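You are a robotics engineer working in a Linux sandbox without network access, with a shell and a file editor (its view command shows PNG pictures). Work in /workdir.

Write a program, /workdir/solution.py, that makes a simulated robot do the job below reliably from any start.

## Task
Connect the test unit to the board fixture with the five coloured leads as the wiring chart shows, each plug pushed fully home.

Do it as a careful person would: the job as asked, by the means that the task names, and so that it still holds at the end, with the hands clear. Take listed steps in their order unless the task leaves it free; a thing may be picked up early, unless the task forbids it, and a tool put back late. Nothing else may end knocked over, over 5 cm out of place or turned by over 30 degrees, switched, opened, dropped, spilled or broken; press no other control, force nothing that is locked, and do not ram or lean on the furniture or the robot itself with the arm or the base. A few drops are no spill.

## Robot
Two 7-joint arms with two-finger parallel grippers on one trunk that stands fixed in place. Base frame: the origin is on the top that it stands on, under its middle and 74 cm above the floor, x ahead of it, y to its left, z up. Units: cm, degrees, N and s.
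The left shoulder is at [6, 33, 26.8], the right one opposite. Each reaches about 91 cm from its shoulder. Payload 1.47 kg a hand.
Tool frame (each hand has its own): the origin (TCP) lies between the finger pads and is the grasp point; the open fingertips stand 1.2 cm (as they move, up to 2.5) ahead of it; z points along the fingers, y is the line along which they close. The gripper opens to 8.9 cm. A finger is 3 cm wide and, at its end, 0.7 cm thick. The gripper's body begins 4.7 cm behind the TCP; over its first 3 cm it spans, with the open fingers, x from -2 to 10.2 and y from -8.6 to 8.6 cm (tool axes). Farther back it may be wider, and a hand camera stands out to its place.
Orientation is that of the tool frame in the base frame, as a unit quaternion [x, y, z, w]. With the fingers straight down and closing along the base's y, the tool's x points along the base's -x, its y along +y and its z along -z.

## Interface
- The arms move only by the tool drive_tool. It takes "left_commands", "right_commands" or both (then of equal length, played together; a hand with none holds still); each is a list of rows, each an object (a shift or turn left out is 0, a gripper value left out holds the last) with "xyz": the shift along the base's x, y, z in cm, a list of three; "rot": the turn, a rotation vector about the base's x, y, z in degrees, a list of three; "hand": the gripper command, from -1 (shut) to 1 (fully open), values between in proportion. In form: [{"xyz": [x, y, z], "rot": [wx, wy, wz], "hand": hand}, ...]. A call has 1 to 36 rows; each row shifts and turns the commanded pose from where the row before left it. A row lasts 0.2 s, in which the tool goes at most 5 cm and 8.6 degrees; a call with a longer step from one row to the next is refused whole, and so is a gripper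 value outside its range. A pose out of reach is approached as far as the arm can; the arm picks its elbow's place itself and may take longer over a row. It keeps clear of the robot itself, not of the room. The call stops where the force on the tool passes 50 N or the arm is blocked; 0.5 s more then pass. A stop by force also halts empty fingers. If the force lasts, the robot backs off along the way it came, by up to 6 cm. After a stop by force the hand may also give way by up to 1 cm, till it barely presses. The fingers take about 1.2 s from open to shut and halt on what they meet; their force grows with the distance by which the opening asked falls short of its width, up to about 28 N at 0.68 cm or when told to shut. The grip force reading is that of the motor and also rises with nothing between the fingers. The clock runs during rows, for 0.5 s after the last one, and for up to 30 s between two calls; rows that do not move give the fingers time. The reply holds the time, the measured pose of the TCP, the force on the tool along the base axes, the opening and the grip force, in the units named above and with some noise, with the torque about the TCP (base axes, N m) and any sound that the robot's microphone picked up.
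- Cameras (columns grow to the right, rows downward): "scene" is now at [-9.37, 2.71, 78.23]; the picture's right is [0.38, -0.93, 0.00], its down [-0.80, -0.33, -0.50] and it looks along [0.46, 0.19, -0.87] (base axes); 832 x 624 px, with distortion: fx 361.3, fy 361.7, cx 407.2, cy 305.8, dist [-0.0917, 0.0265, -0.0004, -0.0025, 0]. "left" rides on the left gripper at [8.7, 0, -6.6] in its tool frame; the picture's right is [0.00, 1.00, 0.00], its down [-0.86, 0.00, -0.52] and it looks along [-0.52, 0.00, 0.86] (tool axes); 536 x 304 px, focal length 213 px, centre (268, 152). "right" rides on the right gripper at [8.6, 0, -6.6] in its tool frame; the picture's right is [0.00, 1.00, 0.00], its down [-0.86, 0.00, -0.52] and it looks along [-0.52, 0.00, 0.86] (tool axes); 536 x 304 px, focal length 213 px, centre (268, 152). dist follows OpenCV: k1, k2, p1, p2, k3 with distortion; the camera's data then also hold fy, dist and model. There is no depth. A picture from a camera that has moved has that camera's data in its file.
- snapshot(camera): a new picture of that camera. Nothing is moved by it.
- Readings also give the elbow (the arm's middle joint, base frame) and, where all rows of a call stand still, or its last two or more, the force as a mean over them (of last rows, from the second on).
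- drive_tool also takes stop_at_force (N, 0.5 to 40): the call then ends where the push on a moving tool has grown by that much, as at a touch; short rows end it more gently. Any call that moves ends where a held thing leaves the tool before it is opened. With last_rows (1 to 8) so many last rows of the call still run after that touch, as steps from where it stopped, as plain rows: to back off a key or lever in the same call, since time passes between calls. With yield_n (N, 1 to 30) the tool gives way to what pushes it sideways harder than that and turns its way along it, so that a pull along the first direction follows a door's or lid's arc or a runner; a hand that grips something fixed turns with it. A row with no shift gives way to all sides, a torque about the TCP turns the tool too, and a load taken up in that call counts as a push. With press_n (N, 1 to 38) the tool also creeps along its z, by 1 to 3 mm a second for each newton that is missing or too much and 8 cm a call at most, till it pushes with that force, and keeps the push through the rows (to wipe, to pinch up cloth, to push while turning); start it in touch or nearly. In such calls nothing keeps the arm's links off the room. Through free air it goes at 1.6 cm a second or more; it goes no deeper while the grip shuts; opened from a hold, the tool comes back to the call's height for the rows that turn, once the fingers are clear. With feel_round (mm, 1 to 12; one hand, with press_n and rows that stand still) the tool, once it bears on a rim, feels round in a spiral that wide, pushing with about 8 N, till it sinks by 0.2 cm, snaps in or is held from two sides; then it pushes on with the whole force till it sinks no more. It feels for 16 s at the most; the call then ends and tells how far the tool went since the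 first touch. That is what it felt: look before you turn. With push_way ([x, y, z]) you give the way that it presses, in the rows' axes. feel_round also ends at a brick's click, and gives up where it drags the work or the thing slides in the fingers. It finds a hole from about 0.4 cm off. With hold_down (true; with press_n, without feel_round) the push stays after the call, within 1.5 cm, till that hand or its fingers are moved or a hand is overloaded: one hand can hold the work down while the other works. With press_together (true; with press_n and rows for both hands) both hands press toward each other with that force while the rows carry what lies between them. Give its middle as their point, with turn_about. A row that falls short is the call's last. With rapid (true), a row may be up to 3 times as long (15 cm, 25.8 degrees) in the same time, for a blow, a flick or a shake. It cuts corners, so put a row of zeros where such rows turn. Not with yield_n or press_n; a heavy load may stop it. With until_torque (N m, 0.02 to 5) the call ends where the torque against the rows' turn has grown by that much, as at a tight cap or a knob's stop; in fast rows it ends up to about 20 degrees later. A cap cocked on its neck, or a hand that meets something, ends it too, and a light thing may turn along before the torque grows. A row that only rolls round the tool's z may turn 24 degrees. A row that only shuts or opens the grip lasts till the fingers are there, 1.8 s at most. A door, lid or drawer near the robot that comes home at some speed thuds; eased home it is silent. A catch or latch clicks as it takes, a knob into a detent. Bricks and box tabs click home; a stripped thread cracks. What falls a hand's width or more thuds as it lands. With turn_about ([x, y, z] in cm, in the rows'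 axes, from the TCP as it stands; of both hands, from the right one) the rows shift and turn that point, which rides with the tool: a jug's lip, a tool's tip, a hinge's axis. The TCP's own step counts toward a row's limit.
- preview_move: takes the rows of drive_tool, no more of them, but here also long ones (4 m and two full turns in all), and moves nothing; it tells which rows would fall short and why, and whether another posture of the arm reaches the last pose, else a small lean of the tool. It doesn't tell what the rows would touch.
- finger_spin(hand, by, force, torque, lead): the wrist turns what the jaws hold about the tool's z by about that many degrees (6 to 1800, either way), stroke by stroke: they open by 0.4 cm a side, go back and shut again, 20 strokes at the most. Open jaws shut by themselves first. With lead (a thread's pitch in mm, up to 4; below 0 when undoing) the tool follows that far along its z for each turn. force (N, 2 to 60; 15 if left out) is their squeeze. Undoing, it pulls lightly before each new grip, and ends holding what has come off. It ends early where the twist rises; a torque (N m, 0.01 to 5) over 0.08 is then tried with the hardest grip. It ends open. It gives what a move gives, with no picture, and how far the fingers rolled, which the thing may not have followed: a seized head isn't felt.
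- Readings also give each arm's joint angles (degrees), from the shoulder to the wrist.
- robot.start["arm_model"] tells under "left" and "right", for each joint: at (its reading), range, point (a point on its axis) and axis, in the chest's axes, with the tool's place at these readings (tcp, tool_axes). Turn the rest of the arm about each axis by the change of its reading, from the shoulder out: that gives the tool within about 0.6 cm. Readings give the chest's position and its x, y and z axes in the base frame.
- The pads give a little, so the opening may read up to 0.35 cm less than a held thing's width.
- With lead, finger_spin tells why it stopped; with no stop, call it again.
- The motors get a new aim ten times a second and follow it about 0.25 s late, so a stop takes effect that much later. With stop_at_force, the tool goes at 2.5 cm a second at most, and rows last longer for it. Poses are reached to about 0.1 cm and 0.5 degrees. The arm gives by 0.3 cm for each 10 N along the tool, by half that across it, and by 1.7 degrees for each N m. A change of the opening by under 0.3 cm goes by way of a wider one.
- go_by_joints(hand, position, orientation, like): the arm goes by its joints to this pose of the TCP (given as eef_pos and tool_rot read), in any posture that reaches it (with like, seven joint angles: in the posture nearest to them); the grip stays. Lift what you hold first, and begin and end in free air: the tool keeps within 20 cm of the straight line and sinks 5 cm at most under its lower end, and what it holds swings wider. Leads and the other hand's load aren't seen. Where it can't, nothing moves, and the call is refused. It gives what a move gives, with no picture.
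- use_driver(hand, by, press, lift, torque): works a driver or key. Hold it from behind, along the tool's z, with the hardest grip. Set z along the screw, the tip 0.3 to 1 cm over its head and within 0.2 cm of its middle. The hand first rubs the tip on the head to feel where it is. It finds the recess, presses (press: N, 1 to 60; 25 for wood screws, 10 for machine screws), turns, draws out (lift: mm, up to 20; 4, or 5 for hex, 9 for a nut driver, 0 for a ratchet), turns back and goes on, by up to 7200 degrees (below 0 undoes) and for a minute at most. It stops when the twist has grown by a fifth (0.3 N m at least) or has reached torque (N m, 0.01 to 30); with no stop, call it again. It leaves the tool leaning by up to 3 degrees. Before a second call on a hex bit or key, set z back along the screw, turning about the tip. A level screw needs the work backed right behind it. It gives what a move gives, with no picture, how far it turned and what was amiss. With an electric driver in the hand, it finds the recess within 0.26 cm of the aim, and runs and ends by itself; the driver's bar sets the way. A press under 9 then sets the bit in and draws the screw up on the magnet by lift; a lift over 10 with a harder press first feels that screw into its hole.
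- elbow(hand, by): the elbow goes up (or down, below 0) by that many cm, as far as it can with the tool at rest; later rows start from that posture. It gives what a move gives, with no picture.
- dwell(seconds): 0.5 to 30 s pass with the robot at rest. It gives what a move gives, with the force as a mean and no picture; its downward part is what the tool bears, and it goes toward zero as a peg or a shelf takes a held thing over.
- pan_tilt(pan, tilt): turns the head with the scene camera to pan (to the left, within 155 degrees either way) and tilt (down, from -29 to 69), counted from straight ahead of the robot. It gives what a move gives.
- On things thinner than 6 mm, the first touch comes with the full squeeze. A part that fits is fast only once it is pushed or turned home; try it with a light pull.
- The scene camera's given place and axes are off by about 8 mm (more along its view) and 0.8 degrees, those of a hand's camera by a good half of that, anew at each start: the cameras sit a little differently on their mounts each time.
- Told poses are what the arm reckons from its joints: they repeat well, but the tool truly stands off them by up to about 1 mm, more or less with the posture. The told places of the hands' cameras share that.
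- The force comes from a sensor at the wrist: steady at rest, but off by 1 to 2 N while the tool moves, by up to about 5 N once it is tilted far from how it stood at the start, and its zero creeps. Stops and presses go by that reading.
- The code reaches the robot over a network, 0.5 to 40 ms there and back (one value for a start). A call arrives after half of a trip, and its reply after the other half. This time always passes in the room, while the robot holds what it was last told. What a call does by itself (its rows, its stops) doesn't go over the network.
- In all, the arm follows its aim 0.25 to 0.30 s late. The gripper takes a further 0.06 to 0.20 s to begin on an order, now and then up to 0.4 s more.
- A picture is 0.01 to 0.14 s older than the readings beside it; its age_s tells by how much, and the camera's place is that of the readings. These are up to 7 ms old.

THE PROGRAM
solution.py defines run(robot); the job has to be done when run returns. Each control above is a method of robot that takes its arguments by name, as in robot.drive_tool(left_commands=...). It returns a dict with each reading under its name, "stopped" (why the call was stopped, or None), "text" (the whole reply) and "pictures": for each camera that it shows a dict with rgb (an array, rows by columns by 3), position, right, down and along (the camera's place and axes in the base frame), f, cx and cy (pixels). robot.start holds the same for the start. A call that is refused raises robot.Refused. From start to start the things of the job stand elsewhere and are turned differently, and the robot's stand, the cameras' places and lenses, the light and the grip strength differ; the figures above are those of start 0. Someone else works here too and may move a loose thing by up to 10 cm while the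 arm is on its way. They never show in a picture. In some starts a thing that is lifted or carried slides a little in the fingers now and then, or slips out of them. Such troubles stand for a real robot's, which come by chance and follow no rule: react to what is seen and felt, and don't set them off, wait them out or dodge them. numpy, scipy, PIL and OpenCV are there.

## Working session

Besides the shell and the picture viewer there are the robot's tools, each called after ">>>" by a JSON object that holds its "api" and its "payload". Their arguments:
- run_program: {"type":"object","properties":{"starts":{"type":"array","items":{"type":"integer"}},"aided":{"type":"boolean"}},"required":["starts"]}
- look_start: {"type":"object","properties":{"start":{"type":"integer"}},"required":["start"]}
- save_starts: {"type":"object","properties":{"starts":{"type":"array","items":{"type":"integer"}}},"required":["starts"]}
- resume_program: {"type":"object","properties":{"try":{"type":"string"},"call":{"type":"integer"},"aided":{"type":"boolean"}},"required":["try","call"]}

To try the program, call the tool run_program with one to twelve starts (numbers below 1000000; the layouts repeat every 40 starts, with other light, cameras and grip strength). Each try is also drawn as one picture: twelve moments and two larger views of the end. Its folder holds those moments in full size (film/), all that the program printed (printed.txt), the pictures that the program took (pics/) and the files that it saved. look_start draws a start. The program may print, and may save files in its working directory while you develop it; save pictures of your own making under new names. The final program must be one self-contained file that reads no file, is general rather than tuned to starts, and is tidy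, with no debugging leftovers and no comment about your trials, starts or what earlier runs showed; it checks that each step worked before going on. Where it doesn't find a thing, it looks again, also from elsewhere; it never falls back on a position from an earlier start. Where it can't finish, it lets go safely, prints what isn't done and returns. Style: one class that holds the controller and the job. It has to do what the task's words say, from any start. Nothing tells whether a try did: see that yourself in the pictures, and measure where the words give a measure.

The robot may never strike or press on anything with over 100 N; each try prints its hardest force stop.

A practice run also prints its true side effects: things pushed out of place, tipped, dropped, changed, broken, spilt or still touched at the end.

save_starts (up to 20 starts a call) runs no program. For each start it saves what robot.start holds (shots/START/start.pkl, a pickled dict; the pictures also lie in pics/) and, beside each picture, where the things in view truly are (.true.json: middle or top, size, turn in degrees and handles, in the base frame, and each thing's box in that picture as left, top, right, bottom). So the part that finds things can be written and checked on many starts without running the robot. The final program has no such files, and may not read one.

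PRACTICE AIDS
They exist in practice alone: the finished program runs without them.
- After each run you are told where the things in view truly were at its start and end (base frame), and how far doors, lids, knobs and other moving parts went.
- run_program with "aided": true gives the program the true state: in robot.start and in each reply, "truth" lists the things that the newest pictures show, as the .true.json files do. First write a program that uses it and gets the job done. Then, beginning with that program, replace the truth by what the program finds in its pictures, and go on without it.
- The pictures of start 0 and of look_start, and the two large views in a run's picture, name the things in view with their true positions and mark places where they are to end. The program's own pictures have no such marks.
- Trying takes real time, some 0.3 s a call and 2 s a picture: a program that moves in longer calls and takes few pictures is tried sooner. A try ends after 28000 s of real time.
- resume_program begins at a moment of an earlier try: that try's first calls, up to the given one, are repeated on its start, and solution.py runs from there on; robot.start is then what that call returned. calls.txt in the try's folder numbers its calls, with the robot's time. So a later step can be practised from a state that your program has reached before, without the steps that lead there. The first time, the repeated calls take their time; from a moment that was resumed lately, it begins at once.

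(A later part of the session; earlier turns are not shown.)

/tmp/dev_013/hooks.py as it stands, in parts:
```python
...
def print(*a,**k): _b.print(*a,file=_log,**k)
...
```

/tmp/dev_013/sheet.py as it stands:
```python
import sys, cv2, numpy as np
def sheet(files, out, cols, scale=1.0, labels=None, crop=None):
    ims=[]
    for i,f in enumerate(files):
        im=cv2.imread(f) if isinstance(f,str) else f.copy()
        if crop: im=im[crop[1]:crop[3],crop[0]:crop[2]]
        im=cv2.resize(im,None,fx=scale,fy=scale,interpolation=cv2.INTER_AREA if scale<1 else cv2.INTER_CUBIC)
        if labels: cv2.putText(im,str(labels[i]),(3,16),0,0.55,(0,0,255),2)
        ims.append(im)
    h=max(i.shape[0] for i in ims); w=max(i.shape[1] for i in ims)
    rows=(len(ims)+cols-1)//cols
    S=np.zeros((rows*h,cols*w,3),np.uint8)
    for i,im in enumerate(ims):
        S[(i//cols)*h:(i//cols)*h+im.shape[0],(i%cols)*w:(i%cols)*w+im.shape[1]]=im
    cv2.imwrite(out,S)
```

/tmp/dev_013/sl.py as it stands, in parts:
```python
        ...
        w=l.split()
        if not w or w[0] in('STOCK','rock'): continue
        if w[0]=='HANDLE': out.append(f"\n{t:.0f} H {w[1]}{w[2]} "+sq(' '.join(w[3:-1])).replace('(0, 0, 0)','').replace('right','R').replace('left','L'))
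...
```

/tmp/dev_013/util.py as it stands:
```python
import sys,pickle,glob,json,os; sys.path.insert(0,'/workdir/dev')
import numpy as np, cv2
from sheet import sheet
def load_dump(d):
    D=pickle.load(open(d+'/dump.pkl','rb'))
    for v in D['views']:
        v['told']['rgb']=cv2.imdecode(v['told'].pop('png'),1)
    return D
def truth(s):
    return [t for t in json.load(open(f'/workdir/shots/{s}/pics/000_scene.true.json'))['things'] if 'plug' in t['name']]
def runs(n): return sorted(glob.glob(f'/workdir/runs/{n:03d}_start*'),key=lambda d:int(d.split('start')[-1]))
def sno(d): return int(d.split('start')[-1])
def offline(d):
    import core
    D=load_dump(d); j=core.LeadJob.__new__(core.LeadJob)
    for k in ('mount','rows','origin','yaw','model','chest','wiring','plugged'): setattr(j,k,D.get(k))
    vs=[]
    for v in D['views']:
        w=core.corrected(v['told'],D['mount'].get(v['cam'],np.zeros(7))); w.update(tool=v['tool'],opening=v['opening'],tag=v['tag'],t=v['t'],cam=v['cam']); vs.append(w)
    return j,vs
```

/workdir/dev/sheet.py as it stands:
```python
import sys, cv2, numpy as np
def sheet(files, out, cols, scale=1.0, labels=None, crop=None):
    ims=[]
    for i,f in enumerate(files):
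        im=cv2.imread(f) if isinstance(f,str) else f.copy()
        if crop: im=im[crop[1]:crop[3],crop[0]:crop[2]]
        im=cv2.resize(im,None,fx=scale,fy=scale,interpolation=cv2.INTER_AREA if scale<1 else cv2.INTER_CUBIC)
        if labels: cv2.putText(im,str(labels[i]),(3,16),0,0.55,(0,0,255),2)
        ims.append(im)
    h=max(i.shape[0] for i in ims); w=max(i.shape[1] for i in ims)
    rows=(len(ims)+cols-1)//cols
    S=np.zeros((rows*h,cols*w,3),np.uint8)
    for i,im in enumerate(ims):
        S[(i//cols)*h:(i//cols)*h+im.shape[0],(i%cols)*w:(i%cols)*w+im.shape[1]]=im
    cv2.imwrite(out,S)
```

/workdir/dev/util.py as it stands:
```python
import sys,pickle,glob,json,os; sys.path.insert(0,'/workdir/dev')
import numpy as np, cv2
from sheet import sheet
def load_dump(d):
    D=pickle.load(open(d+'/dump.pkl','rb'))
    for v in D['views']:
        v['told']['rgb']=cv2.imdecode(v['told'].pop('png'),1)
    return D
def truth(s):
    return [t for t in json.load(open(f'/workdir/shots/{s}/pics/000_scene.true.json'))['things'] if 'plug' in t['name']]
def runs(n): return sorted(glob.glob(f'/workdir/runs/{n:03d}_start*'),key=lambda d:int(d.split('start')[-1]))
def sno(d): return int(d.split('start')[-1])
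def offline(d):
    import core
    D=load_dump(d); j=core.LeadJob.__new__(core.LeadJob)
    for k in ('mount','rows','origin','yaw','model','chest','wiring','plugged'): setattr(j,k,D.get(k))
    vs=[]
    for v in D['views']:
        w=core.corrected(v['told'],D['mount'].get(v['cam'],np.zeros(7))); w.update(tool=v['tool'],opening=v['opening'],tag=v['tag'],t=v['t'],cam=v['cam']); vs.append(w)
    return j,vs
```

View /workdir/runs/015_start10/film.png

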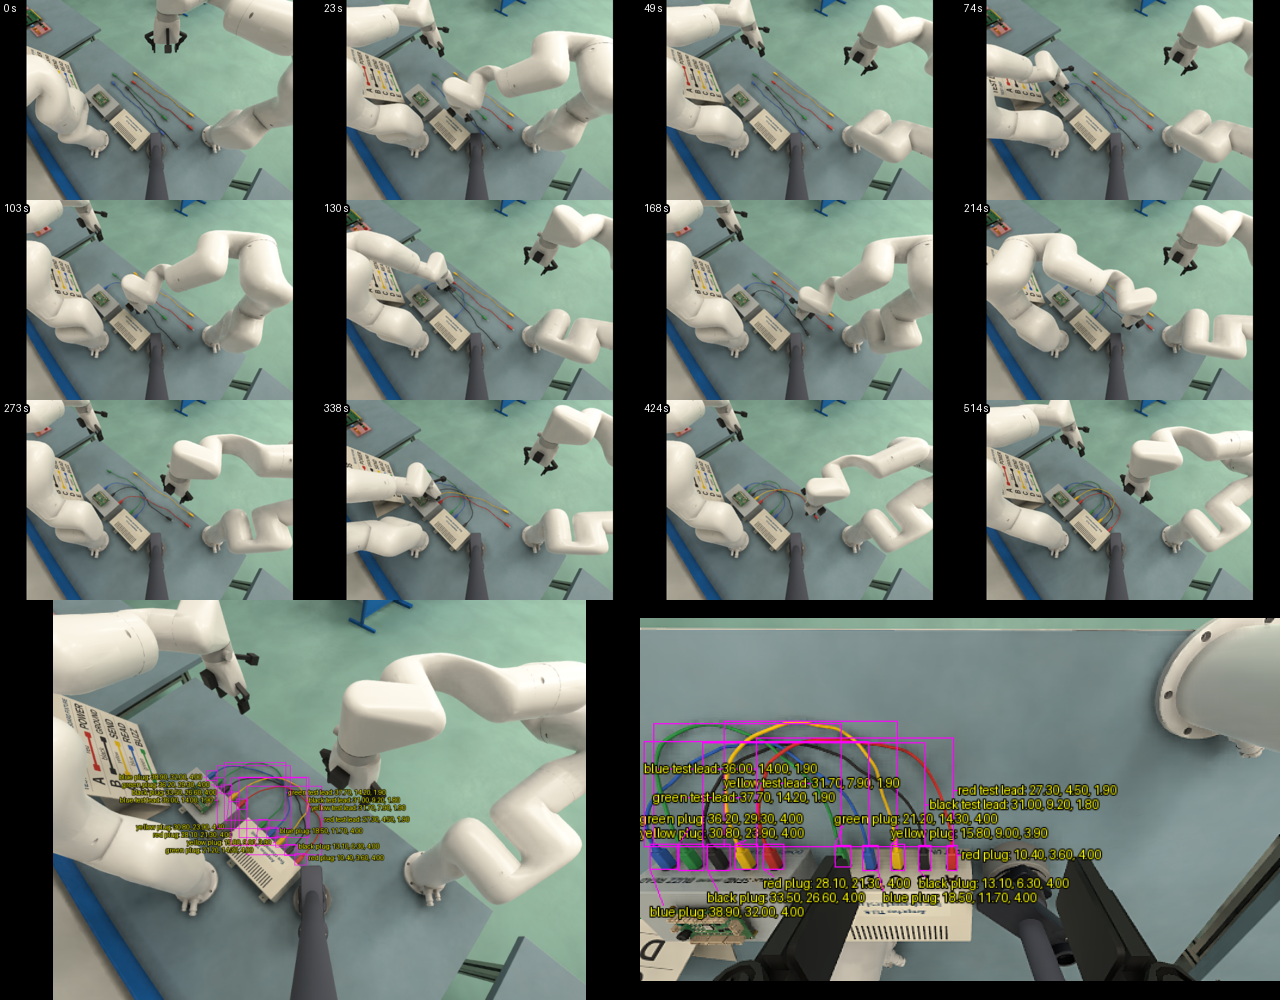

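>>> {"api": "run_program", "payload": {"starts": [19,20,21,22,23,24,25,26,27,28,29,0]}}

```text
start 19: the program ran to its end; ended at 660 s after 358 calls; force stops 0; side effects: none; picture: runs/016_start19/film.png
truly, at the start (base frame, cm): yellow test lead middle [47.9, 13.0, 0.3]; yellow plug middle [33.1, -6.1, 0.7], turned 95.0 degrees; yellow plug middle [62.8, 32.1, 0.7], turned 36.0 degrees; red test lead middle [30.4, 5.1, 0.5]; red plug middle [13.6, -11.7, 0.7], turned 81.0 degrees; red plug middle [41.6, 26.1, 0.9], turned -12.0 degrees; green test lead middle [35.1, 27.5, 0.3]; green plug middle [20.4, 8.4, 0.7], turned 20.0 degrees; green plug middle [49.7, 46.8, 0.7], turned 17.0 degrees; black test lead middle [25.7, 7.5, 0.3]; black plug middle [8.3, -9.3, 0.7], turned 21.0 degrees; black plug middle [43.2, 24.1, 0.7], turned -117.0 degrees; blue test lead middle [30.5, 18.8, 0.3]; blue plug middle [14.6, 0.6, 0.7], turned 36.0 degrees; blue plug middle [46.4, 36.9, 0.7], turned 78.0 degrees; wiring chart middle [37.4, 72.7, 13.3], turned 33.0 degrees
truly, at the end (base frame, cm): yellow test lead middle [34.9, 11.2, 1.9]; yellow plug middle [19.3, 12.5, 4.0], turned 48.0 degrees; yellow plug middle [34.3, 27.5, 4.0], turned 84.0 degrees; red test lead middle [30.9, 7.8, 2.5]; red plug middle [13.9, 7.1, 4.0], turned 126.0 degrees; red plug middle [31.7, 24.8, 4.0], turned 57.0 degrees; green test lead middle [41.4, 18.0, 1.9]; green plug middle [24.7, 17.9, 4.0], turned -88.0 degrees; green plug middle [39.7, 32.9, 4.0], turned -128.0 degrees; black test lead middle [33.8, 12.3, 1.7]; black plug middle [16.6, 9.8, 4.0], turned -25.0 degrees; black plug middle [37.0, 30.2, 4.0], turned 31.0 degrees; blue test lead middle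 [39.3, 17.9, 1.7]; blue plug middle [22.0, 15.2, 4.0], turned -135.0 degrees; blue plug middle [42.4, 35.5, 4.0], turned -134.0 degrees

start 20: the program ran to its end; ended at 453 s after 241 calls; force stops 0; side effects: none; picture: runs/016_start20/film.png
truly, at the start (base frame, cm): yellow test lead middle [50.9, 12.2, 0.3]; yellow plug middle [34.3, -4.2, 0.7], turned 85.0 degrees; yellow plug middle [65.5, 31.2, 0.7], turned 81.0 degrees; red test lead middle [40.6, 5.7, 0.4]; red plug middle [22.2, -9.8, 0.7], turned 97.0 degrees; red plug middle [60.2, 19.7, 0.7], turned 31.0 degrees; green test lead middle [47.6, 19.7, 0.3]; green plug middle [29.9, 3.2, 0.7], turned 32.0 degrees; green plug middle [65.3, 36.2, 0.7], turned 44.0 degrees; black test lead middle [35.1, 21.2, 0.3]; black plug middle [15.2, 7.5, 0.7], turned 32.0 degrees; black plug middle [55.1, 34.8, 0.7], turned 40.0 degrees; blue test lead middle [42.6, 22.8, 0.4]; blue plug middle [25.4, 8.6, 0.7], turned 80.0 degrees; blue plug middle [55.7, 42.2, 0.7], turned 140.0 degrees; wiring chart middle [44.0, 82.1, 13.3], turned 31.0 degrees
truly, at the end (base frame, cm): yellow test lead middle [42.2, 18.4, 1.9]; yellow plug middle [26.4, 19.6, 4.0], turned -118.0 degrees; yellow plug middle [41.5, 34.5, 4.0], turned 28.0 degrees; red test lead middle [37.7, 14.9, 1.9]; red plug middle [21.0, 14.2, 4.0], turned -78.0 degrees; red plug middle [38.7, 31.9, 4.0], turned 54.0 degrees; green test lead middle [47.9, 24.2, 1.9]; green plug middle [31.8, 24.9, 4.0], turned -138.0 degrees; green plug middle [46.8, 39.9, 4.0], turned 176.0 degrees; black test lead middle [41.6, 19.6, 1.9]; black plug middle [23.7, 16.9, 4.0], turned -145.0 degrees; black plug middle [44.2, 37.1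, 4.0], turned -128.0 degrees; blue test lead middle [46.7, 24.8, 1.8]; blue plug middle [29.1, 22.3, 4.0], turned -133.0 degrees; blue plug middle [49.5, 42.6, 4.0], turned -142.0 degrees

start 21: the program ran to its end; ended at 528 s after 275 calls; force stops 0; side effects: none; picture: runs/016_start21/film.png
truly, at the start (base frame, cm): yellow test lead middle [49.8, 13.4, 0.3]; yellow plug middle [33.1, -4.1, 0.7], turned 89.0 degrees; yellow plug middle [66.5, 30.9, 0.7], turned 30.0 degrees; red test lead middle [40.4, 8.2, 0.3]; red plug middle [24.0, -9.6, 0.7], turned 42.0 degrees; red plug middle [56.8, 26.0, 0.7], turned 7.0 degrees; green test lead middle [47.5, 20.9, 0.3]; green plug middle [29.4, 4.8, 0.7], turned 29.0 degrees; green plug middle [65.6, 37.0, 0.7], turned 40.0 degrees; black test lead middle [29.5, 17.8, 0.3]; black plug middle [13.3, -0.1, 0.7], turned 29.0 degrees; black plug middle [45.7, 35.9, 0.7], turned 54.0 degrees; blue test lead middle [37.8, 29.7, 0.3]; blue plug middle [20.8, 12.4, 0.7], turned 18.0 degrees; blue plug middle [54.6, 47.0, 0.7], turned 48.0 degrees; wiring chart middle [46.8, 72.8, 13.3], turned 23.0 degrees
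truly, at the end (base frame, cm): yellow test lead middle [38.5, 14.7, 2.1]; yellow plug middle [22.9, 16.0, 4.0], turned -64.0 degrees; yellow plug middle [37.9, 31.0, 4.0], turned -166.0 degrees; red test lead middle [34.3, 11.5, 1.9]; red plug middle [17.5, 10.7, 4.0], turned 23.0 degrees; red plug middle [35.2, 28.3, 4.0], turned -135.0 degrees; green test lead middle [44.8, 21.3, 1.9]; green plug middle [28.2, 21.4, 4.0], turned -138.0 degrees; green plug middle [43.3, 36.4, 4.0], turned -169.0 degrees; black test lead middle [37.7, 15.9, 1.7]; black plug middle [20.2, 13.3, 4.0], turned -37.0 degrees; black plug middle [40.5, 33.7, 4.0], turned -135.0 degrees; blue test lead middle [43.1, 21.2, 1.8]; blue plug middle [25.6, 18.7, 4.0], turned 142.0 degrees; blue plug middle [45.9, 39.1, 4.0], turned 123.0 degrees

start 22: the program ran to its end; ended at 519 s after 271 calls; force stops 0; side effects: none; picture: runs/016_start22/film.png
truly, at the start (base frame, cm): yellow test lead middle [28.6, 10.7, 0.4]; yellow plug middle [15.6, -9.7, 0.7], turned -72.0 degrees; yellow plug middle [41.5, 31.1, 0.7], turned 157.0 degrees; red test lead middle [41.5, 4.5, 0.3]; red plug middle [23.4, -11.6, 0.7], turned 37.0 degrees; red plug middle [59.7, 20.5, 0.7], turned 2.0 degrees; green test lead middle [42.7, 16.4, 0.3]; green plug middle [24.2, 0.7, 0.7], turned 30.0 degrees; green plug middle [61.1, 32.0, 0.7], turned 41.0 degrees; black test lead middle [33.1, 13.0, 0.3]; black plug middle [15.6, -3.4, 0.7], turned -73.0 degrees; black plug middle [50.2, 29.9, 0.7], turned 33.0 degrees; blue test lead middle [32.0, 17.4, 0.4]; blue plug middle [15.0, 0.2, 0.7], turned -50.0 degrees; blue plug middle [48.6, 34.9, 0.7], turned 117.0 degrees; wiring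 chart middle [42.4, 66.7, 13.3], turned 32.0 degrees
truly, at the end (base frame, cm): yellow test lead middle [33.6, 10.4, 1.9]; yellow plug middle [19.3, 12.5, 4.0], turned -96.0 degrees; yellow plug middle [34.3, 27.4, 4.0], turned -131.0 degrees; red test lead middle [31.0, 8.0, 2.3]; red plug middle [13.9, 7.1, 4.0], turned 41.0 degrees; red plug middle [31.6, 24.8, 4.0], turned 153.0 degrees; green test lead middle [41.5, 18.2, 1.9]; green plug middle [24.7, 17.9, 4.0], turned -134.0 degrees; green plug middle [39.7, 32.9, 4.0], turned 163.0 degrees; black test lead middle [34.7, 13.0, 1.9]; black plug middle [16.6, 9.8, 4.0], turned -116.0 degrees; black plug middle [37.0, 30.2, 4.0], turned 33.0 degrees; blue test lead middle [39.3, 18.3, 1.9]; blue plug middle [22.0, 15.2, 4.0], turned -140.0 degrees; blue plug middle [42.4, 35.5, 4.0], turned -123.0 degrees

start 23: the program ran to its end; ended at 465 s after 243 calls; force stops 0; side effects: none; picture: runs/016_start23/film.png
truly, at the start (base frame, cm): yellow test lead middle [41.8, 0.8, 0.3]; yellow plug middle [24.8, -16.4, 0.7], turned 88.0 degrees; yellow plug middle [58.8, 18.1, 0.7], turned 29.0 degrees; red test lead middle [42.9, 11.2, 0.3]; red plug middle [27.2, -7.2, 0.7], turned 62.0 degrees; red plug middle [59.0, 29.2, 0.7], turned 10.0 degrees; green test lead middle [39.2, 17.2, 0.3]; green plug middle [23.2, -0.4, 0.7], turned 35.0 degrees; green plug middle [57.1, 33.0, 0.7], turned 2.0 degrees; black test lead middle [33.9, 7.9, 0.4]; black plug middle [21.5, -12.6, 0.7], turned 65.0 degrees; black plug middle [46.7, 28.4, 0.7], turned 56.0 degrees; blue test lead middle [36.4, 26.6, 0.3]; blue plug middle [22.5, 6.8, 0.7], turned 28.0 degrees; blue plug middle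 [50.1, 46.6, 0.7], turned 58.0 degrees
truly, at the end (base frame, cm): yellow test lead middle [35.1, 11.4, 1.9]; yellow plug middle [19.3, 12.5, 4.0], turned -24.0 degrees; yellow plug middle [34.3, 27.5, 4.0], turned 42.0 degrees; red test lead middle [30.6, 7.8, 1.8]; red plug middle [13.9, 7.1, 4.0], turned -135.0 degrees; red plug middle [31.6, 24.8, 4.0], turned 59.0 degrees; green test lead middle [41.2, 17.9, 1.8]; green plug middle [24.7, 17.9, 4.0], turned -124.0 degrees; green plug middle [39.7, 32.9, 4.0], turned 114.0 degrees; black test lead middle [34.5, 12.5, 2.0]; black plug middle [16.6, 9.8, 4.0], turned -47.0 degrees; black plug middle [37.0, 30.2, 4.0], turned 21.0 degrees; blue test lead middle [40.0, 18.2, 1.7]; blue plug middle [22.0, 15.2, 4.0], turned -139.0 degrees; blue plug middle [42.4, 35.5, 4.0], turned -126.0 degrees

start 24: the program ran to its end; ended at 473 s after 255 calls; force stops 0; side effects: none; picture: runs/016_start24/film.png
truly, at the start (base frame, cm): yellow test lead middle [50.7, 10.0, 0.3]; yellow plug middle [34.2, -7.7, 0.7], turned 90.0 degrees; yellow plug middle [67.2, 27.8, 0.7], turned 31.0 degrees; red test lead middle [46.0, 15.6, 0.3]; red plug middle [29.4, -2.0, 0.7], turned 42.0 degrees; red plug middle [62.6, 33.2, 0.7], turned 7.0 degrees; green test lead middle [46.0, 31.5, 0.3]; green plug middle [27.7, 15.6, 0.7], turned -57.0 degrees; green plug middle [64.4, 47.2, 0.7], turned -89.0 degrees; black test lead middle [36.1, 14.3, 0.3]; black plug middle [18.8, -2.7, 0.7], turned 26.0 degrees; black plug middle [53.3, 31.3, 0.7], turned 50.0 degrees; blue test lead middle [32.4, 21.5, 0.3]; blue plug middle [14.1, 5.6, 0.7], turned 19.0 degrees; blue plug middle [50.9, 37.1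, 0.7], turned 36.0 degrees
truly, at the end (base frame, cm): yellow test lead middle [42.2, 18.5, 2.0]; yellow plug middle [26.4, 19.6, 4.0], turned -104.0 degrees; yellow plug middle [41.4, 34.6, 4.0], turned 162.0 degrees; red test lead middle [37.9, 15.1, 1.8]; red plug middle [21.0, 14.2, 4.0], turned -74.0 degrees; red plug middle [38.7, 31.9, 4.0], turned 100.0 degrees; green test lead middle [48.6, 25.4, 1.8]; green plug middle [31.8, 24.9, 4.0], turned -136.0 degrees; green plug middle [46.7, 39.9, 4.0], turned 163.0 degrees; black test lead middle [41.5, 19.6, 1.9]; black plug middle [23.7, 16.9, 4.0], turned -120.0 degrees; black plug middle [44.1, 37.2, 4.0], turned -55.0 degrees; blue test lead middle [46.1, 24.4, 1.7]; blue plug middle [29.1, 22.3, 4.0], turned -131.0 degrees; blue plug middle [49.4, 42.6, 4.0], turned -137.0 degrees

start 25: the program ran to its end; ended at 465 s after 248 calls; force stops 0; side effects: none; picture: runs/016_start25/film.png
truly, at the start (base frame, cm): yellow test lead middle [50.2, 11.3, 0.3]; yellow plug middle [33.3, -6.0, 0.7], turned 89.0 degrees; yellow plug middle [67.1, 28.6, 0.7], turned 29.0 degrees; red test lead middle [46.9, 15.2, 0.3]; red plug middle [29.9, -2.1, 0.7], turned 40.0 degrees; red plug middle [63.9, 32.3, 0.7], turned 5.0 degrees; green test lead middle [44.3, 26.2, 0.4]; green plug middle [31.6, 6.5, 0.7], turned 106.0 degrees; green plug middle [56.5, 46.7, 0.7], turned 71.0 degrees; black test lead middle [33.4, 22.4, 0.3]; black plug middle [12.6, 9.9, 0.7], turned -105.0 degrees; black plug middle [53.6, 35.8, 0.7], turned -143.0 degrees; blue test lead middle [43.7, 25.2, 0.3]; blue plug middle [24.3, 11.2, 0.7], turned 6.0 degrees; blue plug middle [62.1, 40.7, 0.7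], turned 45.0 degrees
truly, at the end (base frame, cm): yellow test lead middle [42.2, 18.5, 1.9]; yellow plug middle [26.4, 19.6, 4.0], turned -52.0 degrees; yellow plug middle [41.4, 34.5, 4.0], turned -156.0 degrees; red test lead middle [38.0, 15.1, 1.9]; red plug middle [21.0, 14.2, 4.0], turned -118.0 degrees; red plug middle [38.7, 31.9, 4.0], turned 64.0 degrees; green test lead middle [48.1, 25.0, 1.7]; green plug middle [31.8, 24.9, 4.0], turned -91.0 degrees; green plug middle [46.8, 39.9, 4.0], turned -136.0 degrees; black test lead middle [41.4, 19.5, 1.9]; black plug middle [23.7, 16.9, 4.0], turned -135.0 degrees; black plug middle [44.1, 37.2, 4.0], turned -112.0 degrees; blue test lead middle [46.7, 24.7, 2.1]; blue plug middle [29.1, 22.3, 4.0], turned -173.0 degrees; blue plug middle [49.4, 42.6, 4.0], turned -163.0 degrees

start 26: the program ran to its end; ended at 651 s after 351 calls; force stops 0; side effects: none; picture: runs/016_start26/film.png
truly, at the start (base frame, cm): yellow test lead middle [52.2, 18.2, 0.3]; yellow plug middle [34.6, 1.5, 0.7], turned 99.0 degrees; yellow plug middle [69.7, 34.8, 0.7], turned 18.0 degrees; red test lead middle [41.2, 10.0, 0.3]; red plug middle [23.9, -6.9, 0.7], turned -97.0 degrees; red plug middle [58.9, 26.6, 0.7], turned -91.0 degrees; green test lead middle [49.9, 23.3, 0.3]; green plug middle [31.5, 7.7, 0.7], turned 28.0 degrees; green plug middle [68.4, 39.0, 0.7], turned 39.0 degrees; black test lead middle [28.2, 20.9, 0.3]; black plug middle [10.0, 4.9, 0.7], turned -22.0 degrees; black plug middle [46.2, 37.1, 0.7], turned 168.0 degrees; blue test lead middle [40.0, 27.8, 0.3]; blue plug middle [21.1, 12.7, 0.7], turned 11.0 degrees; blue plug middle [58.8, 43.1, 0.7],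 turned 42.0 degrees; wiring chart middle [49.3, 78.1, 13.3], turned 38.0 degrees
truly, at the end (base frame, cm): yellow test lead middle [42.0, 18.3, 1.9]; yellow plug middle [26.4, 19.6, 4.0], turned -133.0 degrees; yellow plug middle [41.4, 34.6, 4.0], turned 152.0 degrees; red test lead middle [37.7, 14.9, 1.9]; red plug middle [21.0, 14.2, 4.0], turned -51.0 degrees; red plug middle [38.7, 31.9, 4.0], turned 47.0 degrees; green test lead middle [47.8, 24.2, 1.8]; green plug middle [31.8, 25.0, 4.0], turned -168.0 degrees; green plug middle [46.8, 39.9, 4.0], turned -160.0 degrees; black test lead middle [41.4, 19.6, 1.9]; black plug middle [23.7, 16.9, 4.0], turned -12.0 degrees; black plug middle [44.1, 37.2, 4.0], turned 19.0 degrees; blue test lead middle [45.9, 24.6, 1.7]; blue plug middle [29.1, 22.3, 4.0], turned -149.0 degrees; blue plug middle [49.4, 42.6, 4.0], turned 134.0 degrees

start 27: the program ran to its end; ended at 523 s after 281 calls; force stops 0; side effects: none; picture: runs/016_start27/film.png
truly, at the start (base frame, cm): yellow test lead middle [33.8, 1.4, 0.4]; yellow plug middle [14.4, -13.0, 0.7], turned 64.0 degrees; yellow plug middle [53.6, 15.2, 0.7], turned -51.0 degrees; red test lead middle [33.0, -1.6, 0.3]; red plug middle [18.1, -20.3, 0.7], turned 47.0 degrees; red plug middle [47.0, 18.0, 0.7], turned 61.0 degrees; green test lead middle [42.1, 9.7, 0.4]; green plug middle [25.2, -7.4, 0.7], turned 50.0 degrees; green plug middle [59.5, 26.4, 0.7], turned 84.0 degrees; black test lead middle [23.1, 6.5, 0.3]; black plug middle [3.2, -7.4, 0.7], turned -156.0 degrees; black plug middle [42.4, 21.1, 0.7], turned -147.0 degrees; blue test lead middle [34.4, 18.6, 0.3]; blue plug middle [15.3, 3.6, 0.7], turned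 -11.0 degrees; blue plug middle [53.2, 33.8, 0.7], turned 40.0 degrees; wiring chart middle [45.3, 70.5, 13.3], turned 33.0 degrees
truly, at the end (base frame, cm): yellow test lead middle [34.9, 11.1, 2.0]; yellow plug middle [19.3, 12.5, 4.0], turned 34.0 degrees; yellow plug middle [34.3, 27.5, 4.0], turned -178.0 degrees; red test lead middle [30.9, 8.1, 1.9]; red plug middle [13.9, 7.1, 4.0], turned -132.0 degrees; red plug middle [31.6, 24.8, 4.0], turned 20.0 degrees; green test lead middle [41.4, 18.0, 1.9]; green plug middle [24.7, 17.9, 4.0], turned -130.0 degrees; green plug middle [39.7, 32.8, 4.0], turned 170.0 degrees; black test lead middle [34.4, 12.5, 1.9]; black plug middle [16.6, 9.8, 4.0], turned -148.0 degrees; black plug middle [37.0, 30.2, 4.0], turned -126.0 degrees; blue test lead middle [39.6, 17.7, 1.8]; blue plug middle [22.0, 15.2, 4.0], turned -138.0 degrees; blue plug middle [42.5, 35.5, 4.0], turned 68.0 degrees

start 28: the program ran to its end; ended at 468 s after 245 calls; force stops 0; side effects: none; picture: runs/016_start28/film.png
truly, at the start (base frame, cm): yellow test lead middle [49.9, 10.3, 0.3]; yellow plug middle [33.6, -7.6, 0.7], turned 91.0 degrees; yellow plug middle [66.2, 28.2, 0.7], turned 31.0 degrees; red test lead middle [38.2, 4.3, 0.3]; red plug middle [22.9, -14.4, 0.7], turned 46.0 degrees; red plug middle [53.6, 23.0, 0.7], turned 11.0 degrees; green test lead middle [42.0, 11.2, 0.3]; green plug middle [26.8, -7.6, 0.7], turned 38.0 degrees; green plug middle [57.3, 30.0, 0.7], turned 50.0 degrees; black test lead middle [37.0, 14.4, 0.3]; black plug middle [20.9, -3.6, 0.7], turned 29.0 degrees; black plug middle [53.0, 32.6, 0.7], turned 54.0 degrees; blue test lead middle [33.7, 21.9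, 0.3]; blue plug middle [17.6, 3.9, 0.7], turned 20.0 degrees; blue plug middle [49.8, 40.0, 0.7], turned 51.0 degrees; wiring chart middle [43.0, 76.6, 13.3], turned 38.0 degrees
truly, at the end (base frame, cm): yellow test lead middle [37.7, 14.4, 2.2]; yellow plug middle [22.9, 16.0, 4.0], turned -89.0 degrees; yellow plug middle [37.9, 31.0, 4.0], turned 137.0 degrees; red test lead middle [34.9, 11.9, 2.1]; red plug middle [17.5, 10.7, 4.0], turned -28.0 degrees; red plug middle [35.2, 28.3, 4.0], turned 12.0 degrees; green test lead middle [44.4, 20.8, 1.8]; green plug middle [28.2, 21.4, 4.0], turned -77.0 degrees; green plug middle [43.2, 36.4, 4.0], turned 19.0 degrees; black test lead middle [38.0, 16.1, 1.9]; black plug middle [20.2, 13.4, 4.0], turned -64.0 degrees; black plug middle [40.5, 33.7, 4.0], turned -141.0 degrees; blue test lead middle [43.1, 21.4, 1.7]; blue plug middle [25.5, 18.7, 4.0], turned -142.0 degrees; blue plug middle [45.9, 39.1, 4.0], turned -105.0 degrees

start 29: the program ran to its end; ended at 511 s after 276 calls; force stops 0; side effects: none; picture: runs/016_start29/film.png
truly, at the start (base frame, cm): yellow test lead middle [48.6, 18.6, 0.4]; yellow plug middle [36.5, -2.3, 0.7], turned 110.0 degrees; yellow plug middle [61.3, 39.2, 0.7], turned -57.0 degrees; red test lead middle [29.3, 3.0, 0.3]; red plug middle [13.9, -15.6, 0.7], turned 45.0 degrees; red plug middle [44.9, 21.5, 0.7], turned 10.0 degrees; green test lead middle [41.5, 7.1, 0.3]; green plug middle [26.7, -11.9, 0.7], turned 36.0 degrees; green plug middle [56.3, 26.0, 0.7], turned 60.0 degrees; black test lead middle [26.8, 16.2, 0.4]; black plug middle [10.0, -1.2, 0.7], turned 5.0 degrees; black plug middle [44.2, 33.0, 0.7], turned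 58.0 degrees; blue test lead middle [33.9, 24.0, 0.4]; blue plug middle [18.6, 5.3, 0.7], turned 92.0 degrees; blue plug middle [49.1, 42.7, 0.7], turned -22.0 degrees; wiring chart middle [37.4, 73.6, 13.3], turned 30.0 degrees
truly, at the end (base frame, cm): yellow test lead middle [34.4, 11.0, 2.1]; yellow plug middle [19.4, 12.5, 4.0], turned -168.0 degrees; yellow plug middle [34.3, 27.5, 4.0], turned 72.0 degrees; red test lead middle [31.6, 8.6, 2.1]; red plug middle [14.0, 7.1, 4.0], turned 3.0 degrees; red plug middle [31.6, 24.8, 4.0], turned 34.0 degrees; green test lead middle [40.5, 17.0, 1.9]; green plug middle [24.7, 17.9, 4.0], turned -114.0 degrees; green plug middle [39.7, 32.8, 4.0], turned -38.0 degrees; black test lead middle [34.5, 12.9, 1.7]; black plug middle [16.6, 9.8, 4.0], turned -132.0 degrees; black plug middle [37.0, 30.2, 4.0], turned -129.0 degrees; blue test lead middle [39.6, 17.7, 1.8]; blue plug middle [22.0, 15.2, 4.0], turned -139.0 degrees; blue plug middle [42.4, 35.5, 4.0], turned -133.0 degrees

start 0: the program ran to its end; ended at 604 s after 315 calls; force stops 0; side effects: none; picture: runs/016_start0/film.png
truly, at the start (base frame, cm): yellow test lead middle [55.5, 23.8, 0.4]; yellow plug middle [41.7, 4.3, 0.7], turned 128.0 degrees; yellow plug middle [68.1, 44.3, 0.7], turned 60.0 degrees; red test lead middle [45.9, 12.0, 0.3]; red plug middle [30.0, -6.1, 0.7], turned 46.0 degrees; red plug middle [62.2, 29.8, 0.7], turned 31.0 degrees; green test lead middle [28.2, 21.0, 0.3]; green plug middle [9.6, 5.5, 0.7], turned 41.0 degrees; green plug middle [47.1, 36.0, 0.7], turned 33.0 degrees; black test lead middle [40.4, 33.0, 0.4]; black plug middle [25.4, 14.3, 0.7], turned 61.0 degrees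; black plug middle [57.3, 50.2, 0.7], turned 39.0 degrees; blue test lead middle [37.9, 11.0, 0.3]; blue plug middle [23.1, -8.2, 0.7], turned 25.0 degrees; blue plug middle [52.7, 30.2, 0.7], turned 55.0 degrees
truly, at the end (base frame, cm): yellow test lead middle [42.1, 18.5, 1.8]; yellow plug middle [26.4, 19.6, 4.0], turned 80.0 degrees; yellow plug middle [41.4, 34.6, 4.0], turned -132.0 degrees; red test lead middle [38.0, 15.0, 2.2]; red plug middle [21.0, 14.2, 4.0], turned -26.0 degrees; red plug middle [38.7, 31.9, 4.0], turned -130.0 degrees; green test lead middle [46.3, 24.6, 1.6]; green plug middle [31.8, 24.9, 4.0], turned -134.0 degrees; green plug middle [46.8, 39.9, 4.0], turned -131.0 degrees; black test lead middle [40.9, 18.9, 1.9]; black plug middle [23.7, 16.9, 4.0], turned 84.0 degrees; black plug middle [44.1, 37.2, 4.0], turned 137.0 degrees; blue test lead middle [46.6, 24.6, 2.0]; blue plug middle [29.1, 22.3, 4.0], turned -143.0 degrees; blue plug middle [49.5, 42.6, 4.0], turned -114.0 degrees
```

```bash
cd /workdir/dev && sed -i "s/if not w or w\[0\] in('STOCK','rock'): continue/if not w or w[0] in('STOCK','rock','All'): continue/" sl.py && python3 sl.py 16; grep -h "^chart" ../runs/016_*/log.txt | sort | uniq -c | sed -n '1,2p;$p'; grep -h "^seated" ../runs/016_*/log.txt | awk '{print $2,$4,$5}' | sort -k2 -n | sed -n '1,2p;$p'; grep -h "^seated" ../runs/016_*/log.txt | awk '{print $2,$4,$5}' | sort -k3 -n | head -4; cat ../runs/016_start19/printed.txt | tail -5
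```

```text
== 0 
52 H black0 [-16.7 4.2] R (0, 0, -13) !left the tool@62 caught 0.0 0.0
79 H black1 [30.6 1.7] L (0, 0, 8) put down at [28.6 18.8 2.7]
122 PULL black 0 [-15.5 1.5] left [0.4 6.5] [5.3 17.5]
362 H red1 [19.9 19.3] L  NO[-0.01 0.25 0.2] rocked True -0.7
447 H yellow1 [27.2 14.8] L (180, 0, 0) put down at [23.1 13. 3.]
END 10 603.9
(9 plain)
== 19 
51 PULL red 1 [12.5 7.5] left [1.8 12.7] [-4.1 18.9]
85 H green0 [-14.4 5.] R (0, 0, -8) caught 0.0 0.0
109 PULL green 0 [-14.4 5.] left [27.2 -0.6] [28. 5.3]
202 H blue0 [-21.3 6.2] R (0, 0, -8) snap seated black 0 -1.07 0.31
252 H green0 [-11.3 7.3] R (0, 0, -13) cu0.86/0.47
268 PULL green 0 [-11.3 7.2] left [23.8 7.1] [23.8 13.1]
453 H green0 [-9.2 8.1] R (0, 0, -8) cu0.83/0.74
465 PULL green 0 [-9.2 8.2] left [6.2 18.6] [15.4 14.]
END 10 660.0
(9 plain)
== 20 
END 10 453.4
(10 plain)
== 21 
54 PULL blue 0 [-16.2 2.4] left [25.9 1.8] [26. 7.8]
89 PULL blue 0 [-13.7 2.3] left [2.6 7.4] [7.6 18.3]
END 10 528.4
(10 plain)
== 22 
53 H yellow1 [16.1 3.7] L (0, 0, 13)
73 PULL yellow 1 [16.1 3.7] right [-22.4 12.3] [-24.2 15.7]
227 H black1 [21.4 10.8] L  NO[0.03 0.12 0.16] rocked True -1.5
END 10 518.9
(9 plain)
== 23 
92 H black1 [17.9 9.5] L  NO[0.07 0.03 0.15] rocked True -3.2
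171 H green0 [-18.6 13.1] R  cu0.79/0.0 snap
END 10 464.9
(8 plain)
== 24 
90 H blue1 [16.9 6.2] L (0, 0, 8) caught 0.37 1.33
END 10 473.5
(10 plain)
== 25 
172 H green1 [27.4 3.4] L (0, 0, 13) NO[0.01 0.12 0.4] rocked True -3.2
END 10 465.2
(9 plain)
== 26 
52 PULL black 1 [13.7 2.9] right [-25.5 0.7] [-25.9 6.7]
94 PULL blue 0 [-20.8 2.5] left [17.9 6.5] [17. 15.5]
129 PULL blue 0 [-17.2 2.3] right [-4.7 6.5] [-1.8 13.7]
396 H blue1 [31.5 14.8] L (180, -12, 13) cu0.72/0.0
491 PULL green 1 [33.5 17.2] left [27. 17.1] [22. 17.]
518 PULL green 1 [28.7 16.4] left [23.9 17.5] [19. 18.6]
544 H green1 [23.4 16.4] L  NO[-0.05 0.39 0.32] rocked True 1.2
583 PULL blue 1 [31.3 14.6] left [26.4 14.1] [21.4 13.6]
END 10 651.4
(9 plain)
== 27 
52 H blue0 [-21.3 4.8] R (0, 0, -8) caught 0.0 0.0
74 PULL blue 0 [-21.3 4.7] right [-10.9 6.3] [-12.3 15.2]
107 H blue0 [-20.2 8.9] R  NO[-0.07 0.58 0.2] rocked True 5.1
349 H yellow1 [13.4 23.5] L  NO[0.01 0.29 0.22] rocked True -0.8
474 H red0 [-30.4 22.8] R (0, 14, 0)
END 10 523.2
(8 plain)
== 28 
52 H blue1 [23.3 3.3] L (0, 0, 18) NO[-0.05 0.15 0.38] rocked True -3.3
END 10 468.0
(9 plain)
== 29 
172 H blue1 [28.9 1.3] L (0, 0, 8)
175 H blue1 [28.9 1.3] L (0, 0, 13) NO[-0.06 0.09 0.41] rocked True -1.9
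422 H red0 [-34.5 17.2] R (0, 14, 0)
434 H red0 [-34.4 17.3] L  put down at [-24.3 18.8 3.]
END 10 511.5
(9 plain)
      1 chart ((0, 2, 4, 3, 1), (0, 1, 3, 4, 2)) [0.45 0.95]
      1 chart ((0, 2, 4, 3, 1), (0, 1, 3, 4, 2)) [0.47 0.91]
      1 chart ((0, 2, 4, 3, 1), (0, 1, 3, 4, 2)) [0.6  0.01]
black -1.07 0.31
black -0.54 0.06
green 0.2 0.84
green -0.43 0.0
green -0.46 0.0
red -0.45 0.0
red -0.45 0.0
```

```bash
cd /workdir && grep -l "0.01\]" runs/016_*/log.txt; for s in 016_start0 016_start19 016_start27 015_start15; do echo == $s; grep -B7 -m1 "^caught 0.0 0.0" runs/$s/log.txt | cut -c1-170; done; for s in 016_start22 015_start16 015_start15; do echo == $s;  grep -A7 -m1 "^HANDLE" runs/$s/log.txt | cut -c1-220; done
```

```text
runs/016_start0/log.txt
runs/016_start19/log.txt
runs/016_start20/log.txt
runs/016_start21/log.txt
runs/016_start22/log.txt
runs/016_start23/log.txt
runs/016_start24/log.txt
runs/016_start25/log.txt
runs/016_start26/log.txt
runs/016_start27/log.txt
runs/016_start28/log.txt
runs/016_start29/log.txt
== 016_start0
  [52.2] l ->[35.98 16.06 28.01] h-0 e[ 0.03 -0.06  0.01] F[-0.4, -0.2, 0.1] o8.89 q[ -7  44  -5  44   4  91 -56]   
HANDLE black 0 [-16.7   4.2] right (0, 0, -13) 52.2
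  [56.2] r ->[-15.57   6.64  12.02] h102 e[0.03 0.01 0.02] F[0.46, 0.5, -0.22] o2.2 q[ 61  16  -1 117  18  48  -8]   
closeup black [-16.53   4.28   0.65] -167 0.86 0.0
  [58.1] r ->[-15.89   5.07   4.67] h103 e[-0.1  -0.11 -0.03] F[0.0, -0.1, 0.1] o2.2 q[ 61  24   2 118  20  39 -11]   
  [60.6] r ->[-15.78   4.73   3.39] h103 e[ 0.09 -0.01  0.49] F[0.3, -0.1, 0.0] o2.2 q[ 61  26   2 118  20  37 -11] NOT-ARRIVED stopped in row 10 (right hand): the force 
  [62.0] r ->[-16.09   4.85   3.14] h103 e[-0.13 -0.3  -0.25] F[0.19, -0.26, 1.84] o0.0 q[ 61  26   2 118  20  37 -11] NOT-ARRIVED stopped in row 3 (right hand): the held
caught 0.0 0.0
== 016_start19
  [85.2] l ->[35.94 15.99 27.99] h-0 e[-0.05 -0.04 -0.01] F[0.3, -0.4, 0.0] o8.86 q[ -4  21   1  81   0  78 -48]   
HANDLE green 0 [-14.4   5. ] right (0, 0, -8) 85.2
  [88.9] r ->[-13.72   6.52  12.04] h95 e[-0.03 -0.04  0.04] F[0.47, 0.34, -0.79] o2.16 q[ 64   2   2 134  11  42   7]   
closeup green [-14.39   4.99   0.65] -174 0.89 0.0
  [90.6] r ->[-13.74   5.56   4.96] h96 e[ 0.01 -0.03 -0.04] F[0.2, -0.1, -0.4] o2.16 q[ 64  12   4 136  14  31   5]   
  [92.9] r ->[-13.68   5.4    3.75] h96 e[ 0.13 -0.02  0.55] F[0.5, 0.1, -0.3] o2.16 q[ 67  14   1 136  16  28   3] NOT-ARRIVED stopped in row 9 (right hand): the force o
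  [94.4] r ->[-13.67   5.4    3.77] h96 e[0.01 0.   0.02] F[0.52, 0.02, 0.42] o0.0 q[ 67  14   1 136  16  28   3]   
caught 0.0 0.0
== 016_start27
  [51.9] l ->[35.95 16.08 27.89] h-0 e[ 0.02 -0.09 -0.11] F[-0.1, 0.0, 0.0] o8.88 q[  4  21  -9  81   4  78 -51]   
HANDLE blue 0 [-21.3   4.8] right (0, 0, -8) 51.9
  [55.2] r ->[-20.89   6.58  12.04] h81 e[ 0.11 -0.06  0.04] F[0.29, 0.6, -0.24] o2.21 q[ 72 -11  -2 149  11  38  25]   
closeup blue [-21.33   4.85   0.65] 172 0.9 0.0
  [57.0] r ->[-20.87   5.54   4.96] h82 e[-0.03 -0.03 -0.04] F[-0.2, 0.1, 0.2] o2.21 q[ 73   2   0 151  15  24  22]   
  [59.3] r ->[-20.75   5.38   3.71] h82 e[ 0.09 -0.03  0.51] F[0.2, -1.9, 1.8] o2.21 q[ 72   4   1 151  19  21  19] NOT-ARRIVED stopped in row 9 (right hand): the force o
  [60.8] r ->[-20.73   5.35   3.77] h82 e[0.   0.03 0.06] F[0.42, -0.27, 1.38] o0.0 q[ 72   4   1 151  19  21  19]   
caught 0.0 0.0
== 015_start15
  [88.7] l ->[36.09 15.98 28.  ] h0 e[0.05 0.08 0.  ] F[-0.2, -0.4, 0.2] o8.84 q[ -3  21   0  81   0  78 -48]   
HANDLE blue 0 [-19.3   4.9] right (0, 0, -8) 88.7
  [92.3] r ->[-18.68   6.67  12.06] h89 e[ 0.17 -0.11  0.06] F[0.14, 0.29, -0.59] o2.16 q[ 72  -6  -3 144  10  40  16]   
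closeup blue [-19.37   5.02   0.65] 179 0.81 0.0
  [93.9] r ->[-18.79   5.53   4.81] h89 e[-0.08  0.07 -0.09] F[0.0, 0.1, 0.1] o2.16 q[ 72   5  -1 146  17  26  12]   
  [96.2] r ->[-18.76   5.5    3.65] h88 e[ 0.09 -0.07  0.55] F[0.2, -0.7, 0.2] o2.16 q[ 72   7  -1 146  19  23  11] NOT-ARRIVED stopped in row 9 (right hand): the force o
  [98.0] r ->[-18.74   5.51   3.68] h88 e[0.02 0.01 0.03] F[0.01, -0.48, 1.99] o0.0 q[ 72   7  -1 146  19  23  11]   
caught 0.0 0.0
== 016_start22
HANDLE yellow 1 [16.1  3.7] left (0, 0, 13) 52.7
  [56.1] l ->[16.04  6.42 11.9 ] h-75 e[-0.08 -0.07 -0.1 ] F[0.17, 0.45, -0.51] o2.24 q[  10    0   -1  135   -6   58 -108]   
closeup yellow [16.13  3.89  0.65] 13 0.9 0.0
  [58.1] l ->[15.84  4.9   4.73] h-77 e[0.03 0.08 0.03] F[0.1, 0.0, -0.2] o2.24 q[   9    7   -2  141   -7   44 -109]   
  [60.4] l ->[15.63  4.75  3.48] h-77 e[ 0.13 -0.17  0.58] F[-0.1, -0.2, 0.3] o2.24 q[   9    9   -2  141   -8   42 -108] NOT-ARRIVED stopped in row 9 (left hand): the force on the tool changed by as much as was asked; t
  [61.8] l ->[16.3   7.95 17.1 ] h-77 e[-0.06  0.01  0.1 ] F[0.1, 0.1, -0.2] o2.24 q[  10   -3    0  128   -5   66 -110]   
  [64.8] l ->[21.03 18.54 23.95] h0 e[ 0.05 -0.01 -0.05] F[0.1, -0.4, 0.0] o8.88 q[ 10   5   0 109   0  66 -35]   
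  [66.8] r ->[-20.96  18.37  23.98] h-0 e[-0.07  0.12 -0.02] F[-0.1, 0.3, 0.3] o8.88 q[ 50 -27   4 140   2  66  98]   
== 015_start16
HANDLE blue 1 [14.4  3.8] left (0, 0, 13) 51.0
  [55.0] l ->[13.5   6.31 11.92] h-94 e[-0.07 -0.01 -0.08] F[1.05, -0.16, -0.48] o2.22 q[  -2    6    4  127  -12   56 -130]   
closeup blue [14.34  3.93  0.65] -5 0.89 0.0
  [56.9] l ->[13.61  4.86  4.68] h-95 e[ 0.01 -0.07 -0.02] F[0.4, -0.1, 0.2] o2.22 q[  -2   14    3  132  -16   44 -128]   
  [59.3] l ->[13.74  4.6   3.51] h-96 e[ 0.18 -0.12  0.61] F[0.6, -0.3, 0.5] o2.22 q[  -2   15    2  133  -17   42 -127] NOT-ARRIVED stopped in row 9 (left hand): the force on the tool changed by as much as was asked; th
  [60.7] l ->[13.31  8.02 17.07] h-96 e[-0.03 -0.06  0.07] F[0.6, -0.1, 0.0] o2.22 q[  -1    4    6  121  -11   64 -131]   
  [64.3] l ->[21.05 18.42 23.94] h0 e[-0.02  0.09 -0.06] F[0.6, 0.2, -0.2] o8.89 q[  3  18  -2  93   1  70 -44]   
  [66.2] r ->[-20.97  18.39  23.99] h-0 e[-0.06  0.09 -0.01] F[-0.1, -0.2, -0.1] o8.89 q[ 55  -7  -2 123  -1  64  98]   
== 015_start15
HANDLE green 0 [-11.5   4.3] right (0, 0, -8) 50.3
  [53.7] r ->[-11.05   6.02  11.97] h80 e[ 0.11  0.07 -0.03] F[0.2, 0.44, -0.49] o2.19 q[ 64   6   2 131  10  40  23]   
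closeup green [-11.42   4.28   0.65] 170 0.88 0.0
  [55.4] r ->[-10.97   4.96   5.06] h80 e[-0.04 -0.01  0.11] F[-0.1, 0.1, 0.0] o2.19 q[ 68  15   0 132  14  29  20]   
  [57.5] r ->[-10.84   4.87   4.1 ] h80 e[ 0.13 -0.06  0.95] F[0.2, 0.0, 0.0] o2.19 q[ 67  17   0 132  14  28  20] NOT-ARRIVED stopped in row 8 (right hand): the force on the tool changed by as much as was asked; the  
  [59.0] r ->[-11.34   8.05  17.  ] h80 e[-0.06 -0.14  0.  ] F[-0.2, -0.2, 0.1] o2.19 q[ 64  -1  -1 129  10  48  21]   
  [62.0] r ->[-20.92  18.46  24.01] h0 e[0.03 0.08 0.01] F[0.0, -0.2, -0.2] o8.87 q[ 51 -27   3 140   2  66  98]   
  [63.5] l ->[21.   18.49 23.9 ] h-0 e[-0.01  0.   -0.1 ] F[0.0, -0.4, 0.1] o8.87 q[  6   5   4 109   0  66 -35]   
```

```bash
cd /workdir/dev && cat > vw.py <<'EOF'
# vw.py run:start:t[,t..] ... : views nearest in time
from util import *
ims=[];labs=[]
for a in sys.argv[1:]:
    r,s,ts=a.split(':'); j,vs=offline(f'/workdir/runs/{int(r):03d}_start{s}')
    for t in ts.split(','):
        v=min(vs,key=lambda v:abs(v['t']-float(t))); ims.append(v['rgb'][:,:,::-1]); labs.append(f"{r}/{s} t{v['t']:.0f} {v['tag']}")
sheet(ims,'/workdir/view/a.png',3 if len(ims)>4 else 2,1.0,labs)
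EOF
python3 - <<'EOF'
from util import *
for r,s in ((16,0),(16,19),(16,27),(15,15)):
    j,vs=offline(f'/workdir/runs/{r:03d}_start{s}'); print(r,s,[(v['tag'],round(v['t'])) for v in vs if v['tag'] in('hover','pick_up') and v['t']<125])
EOF
```

```text
16 0 [('hover', 56), ('pick_up', 62), ('hover', 82), ('pick_up', 88), ('hover', 124)]
16 19 [('hover', 55), ('hover', 89), ('pick_up', 94), ('hover', 113)]
16 27 [('hover', 55), ('pick_up', 61), ('hover', 78), ('hover', 110), ('pick_up', 116)]
15 15 [('hover', 54), ('hover', 72), ('hover', 92), ('pick_up', 98), ('hover', 115), ('pick_up', 121)]
```

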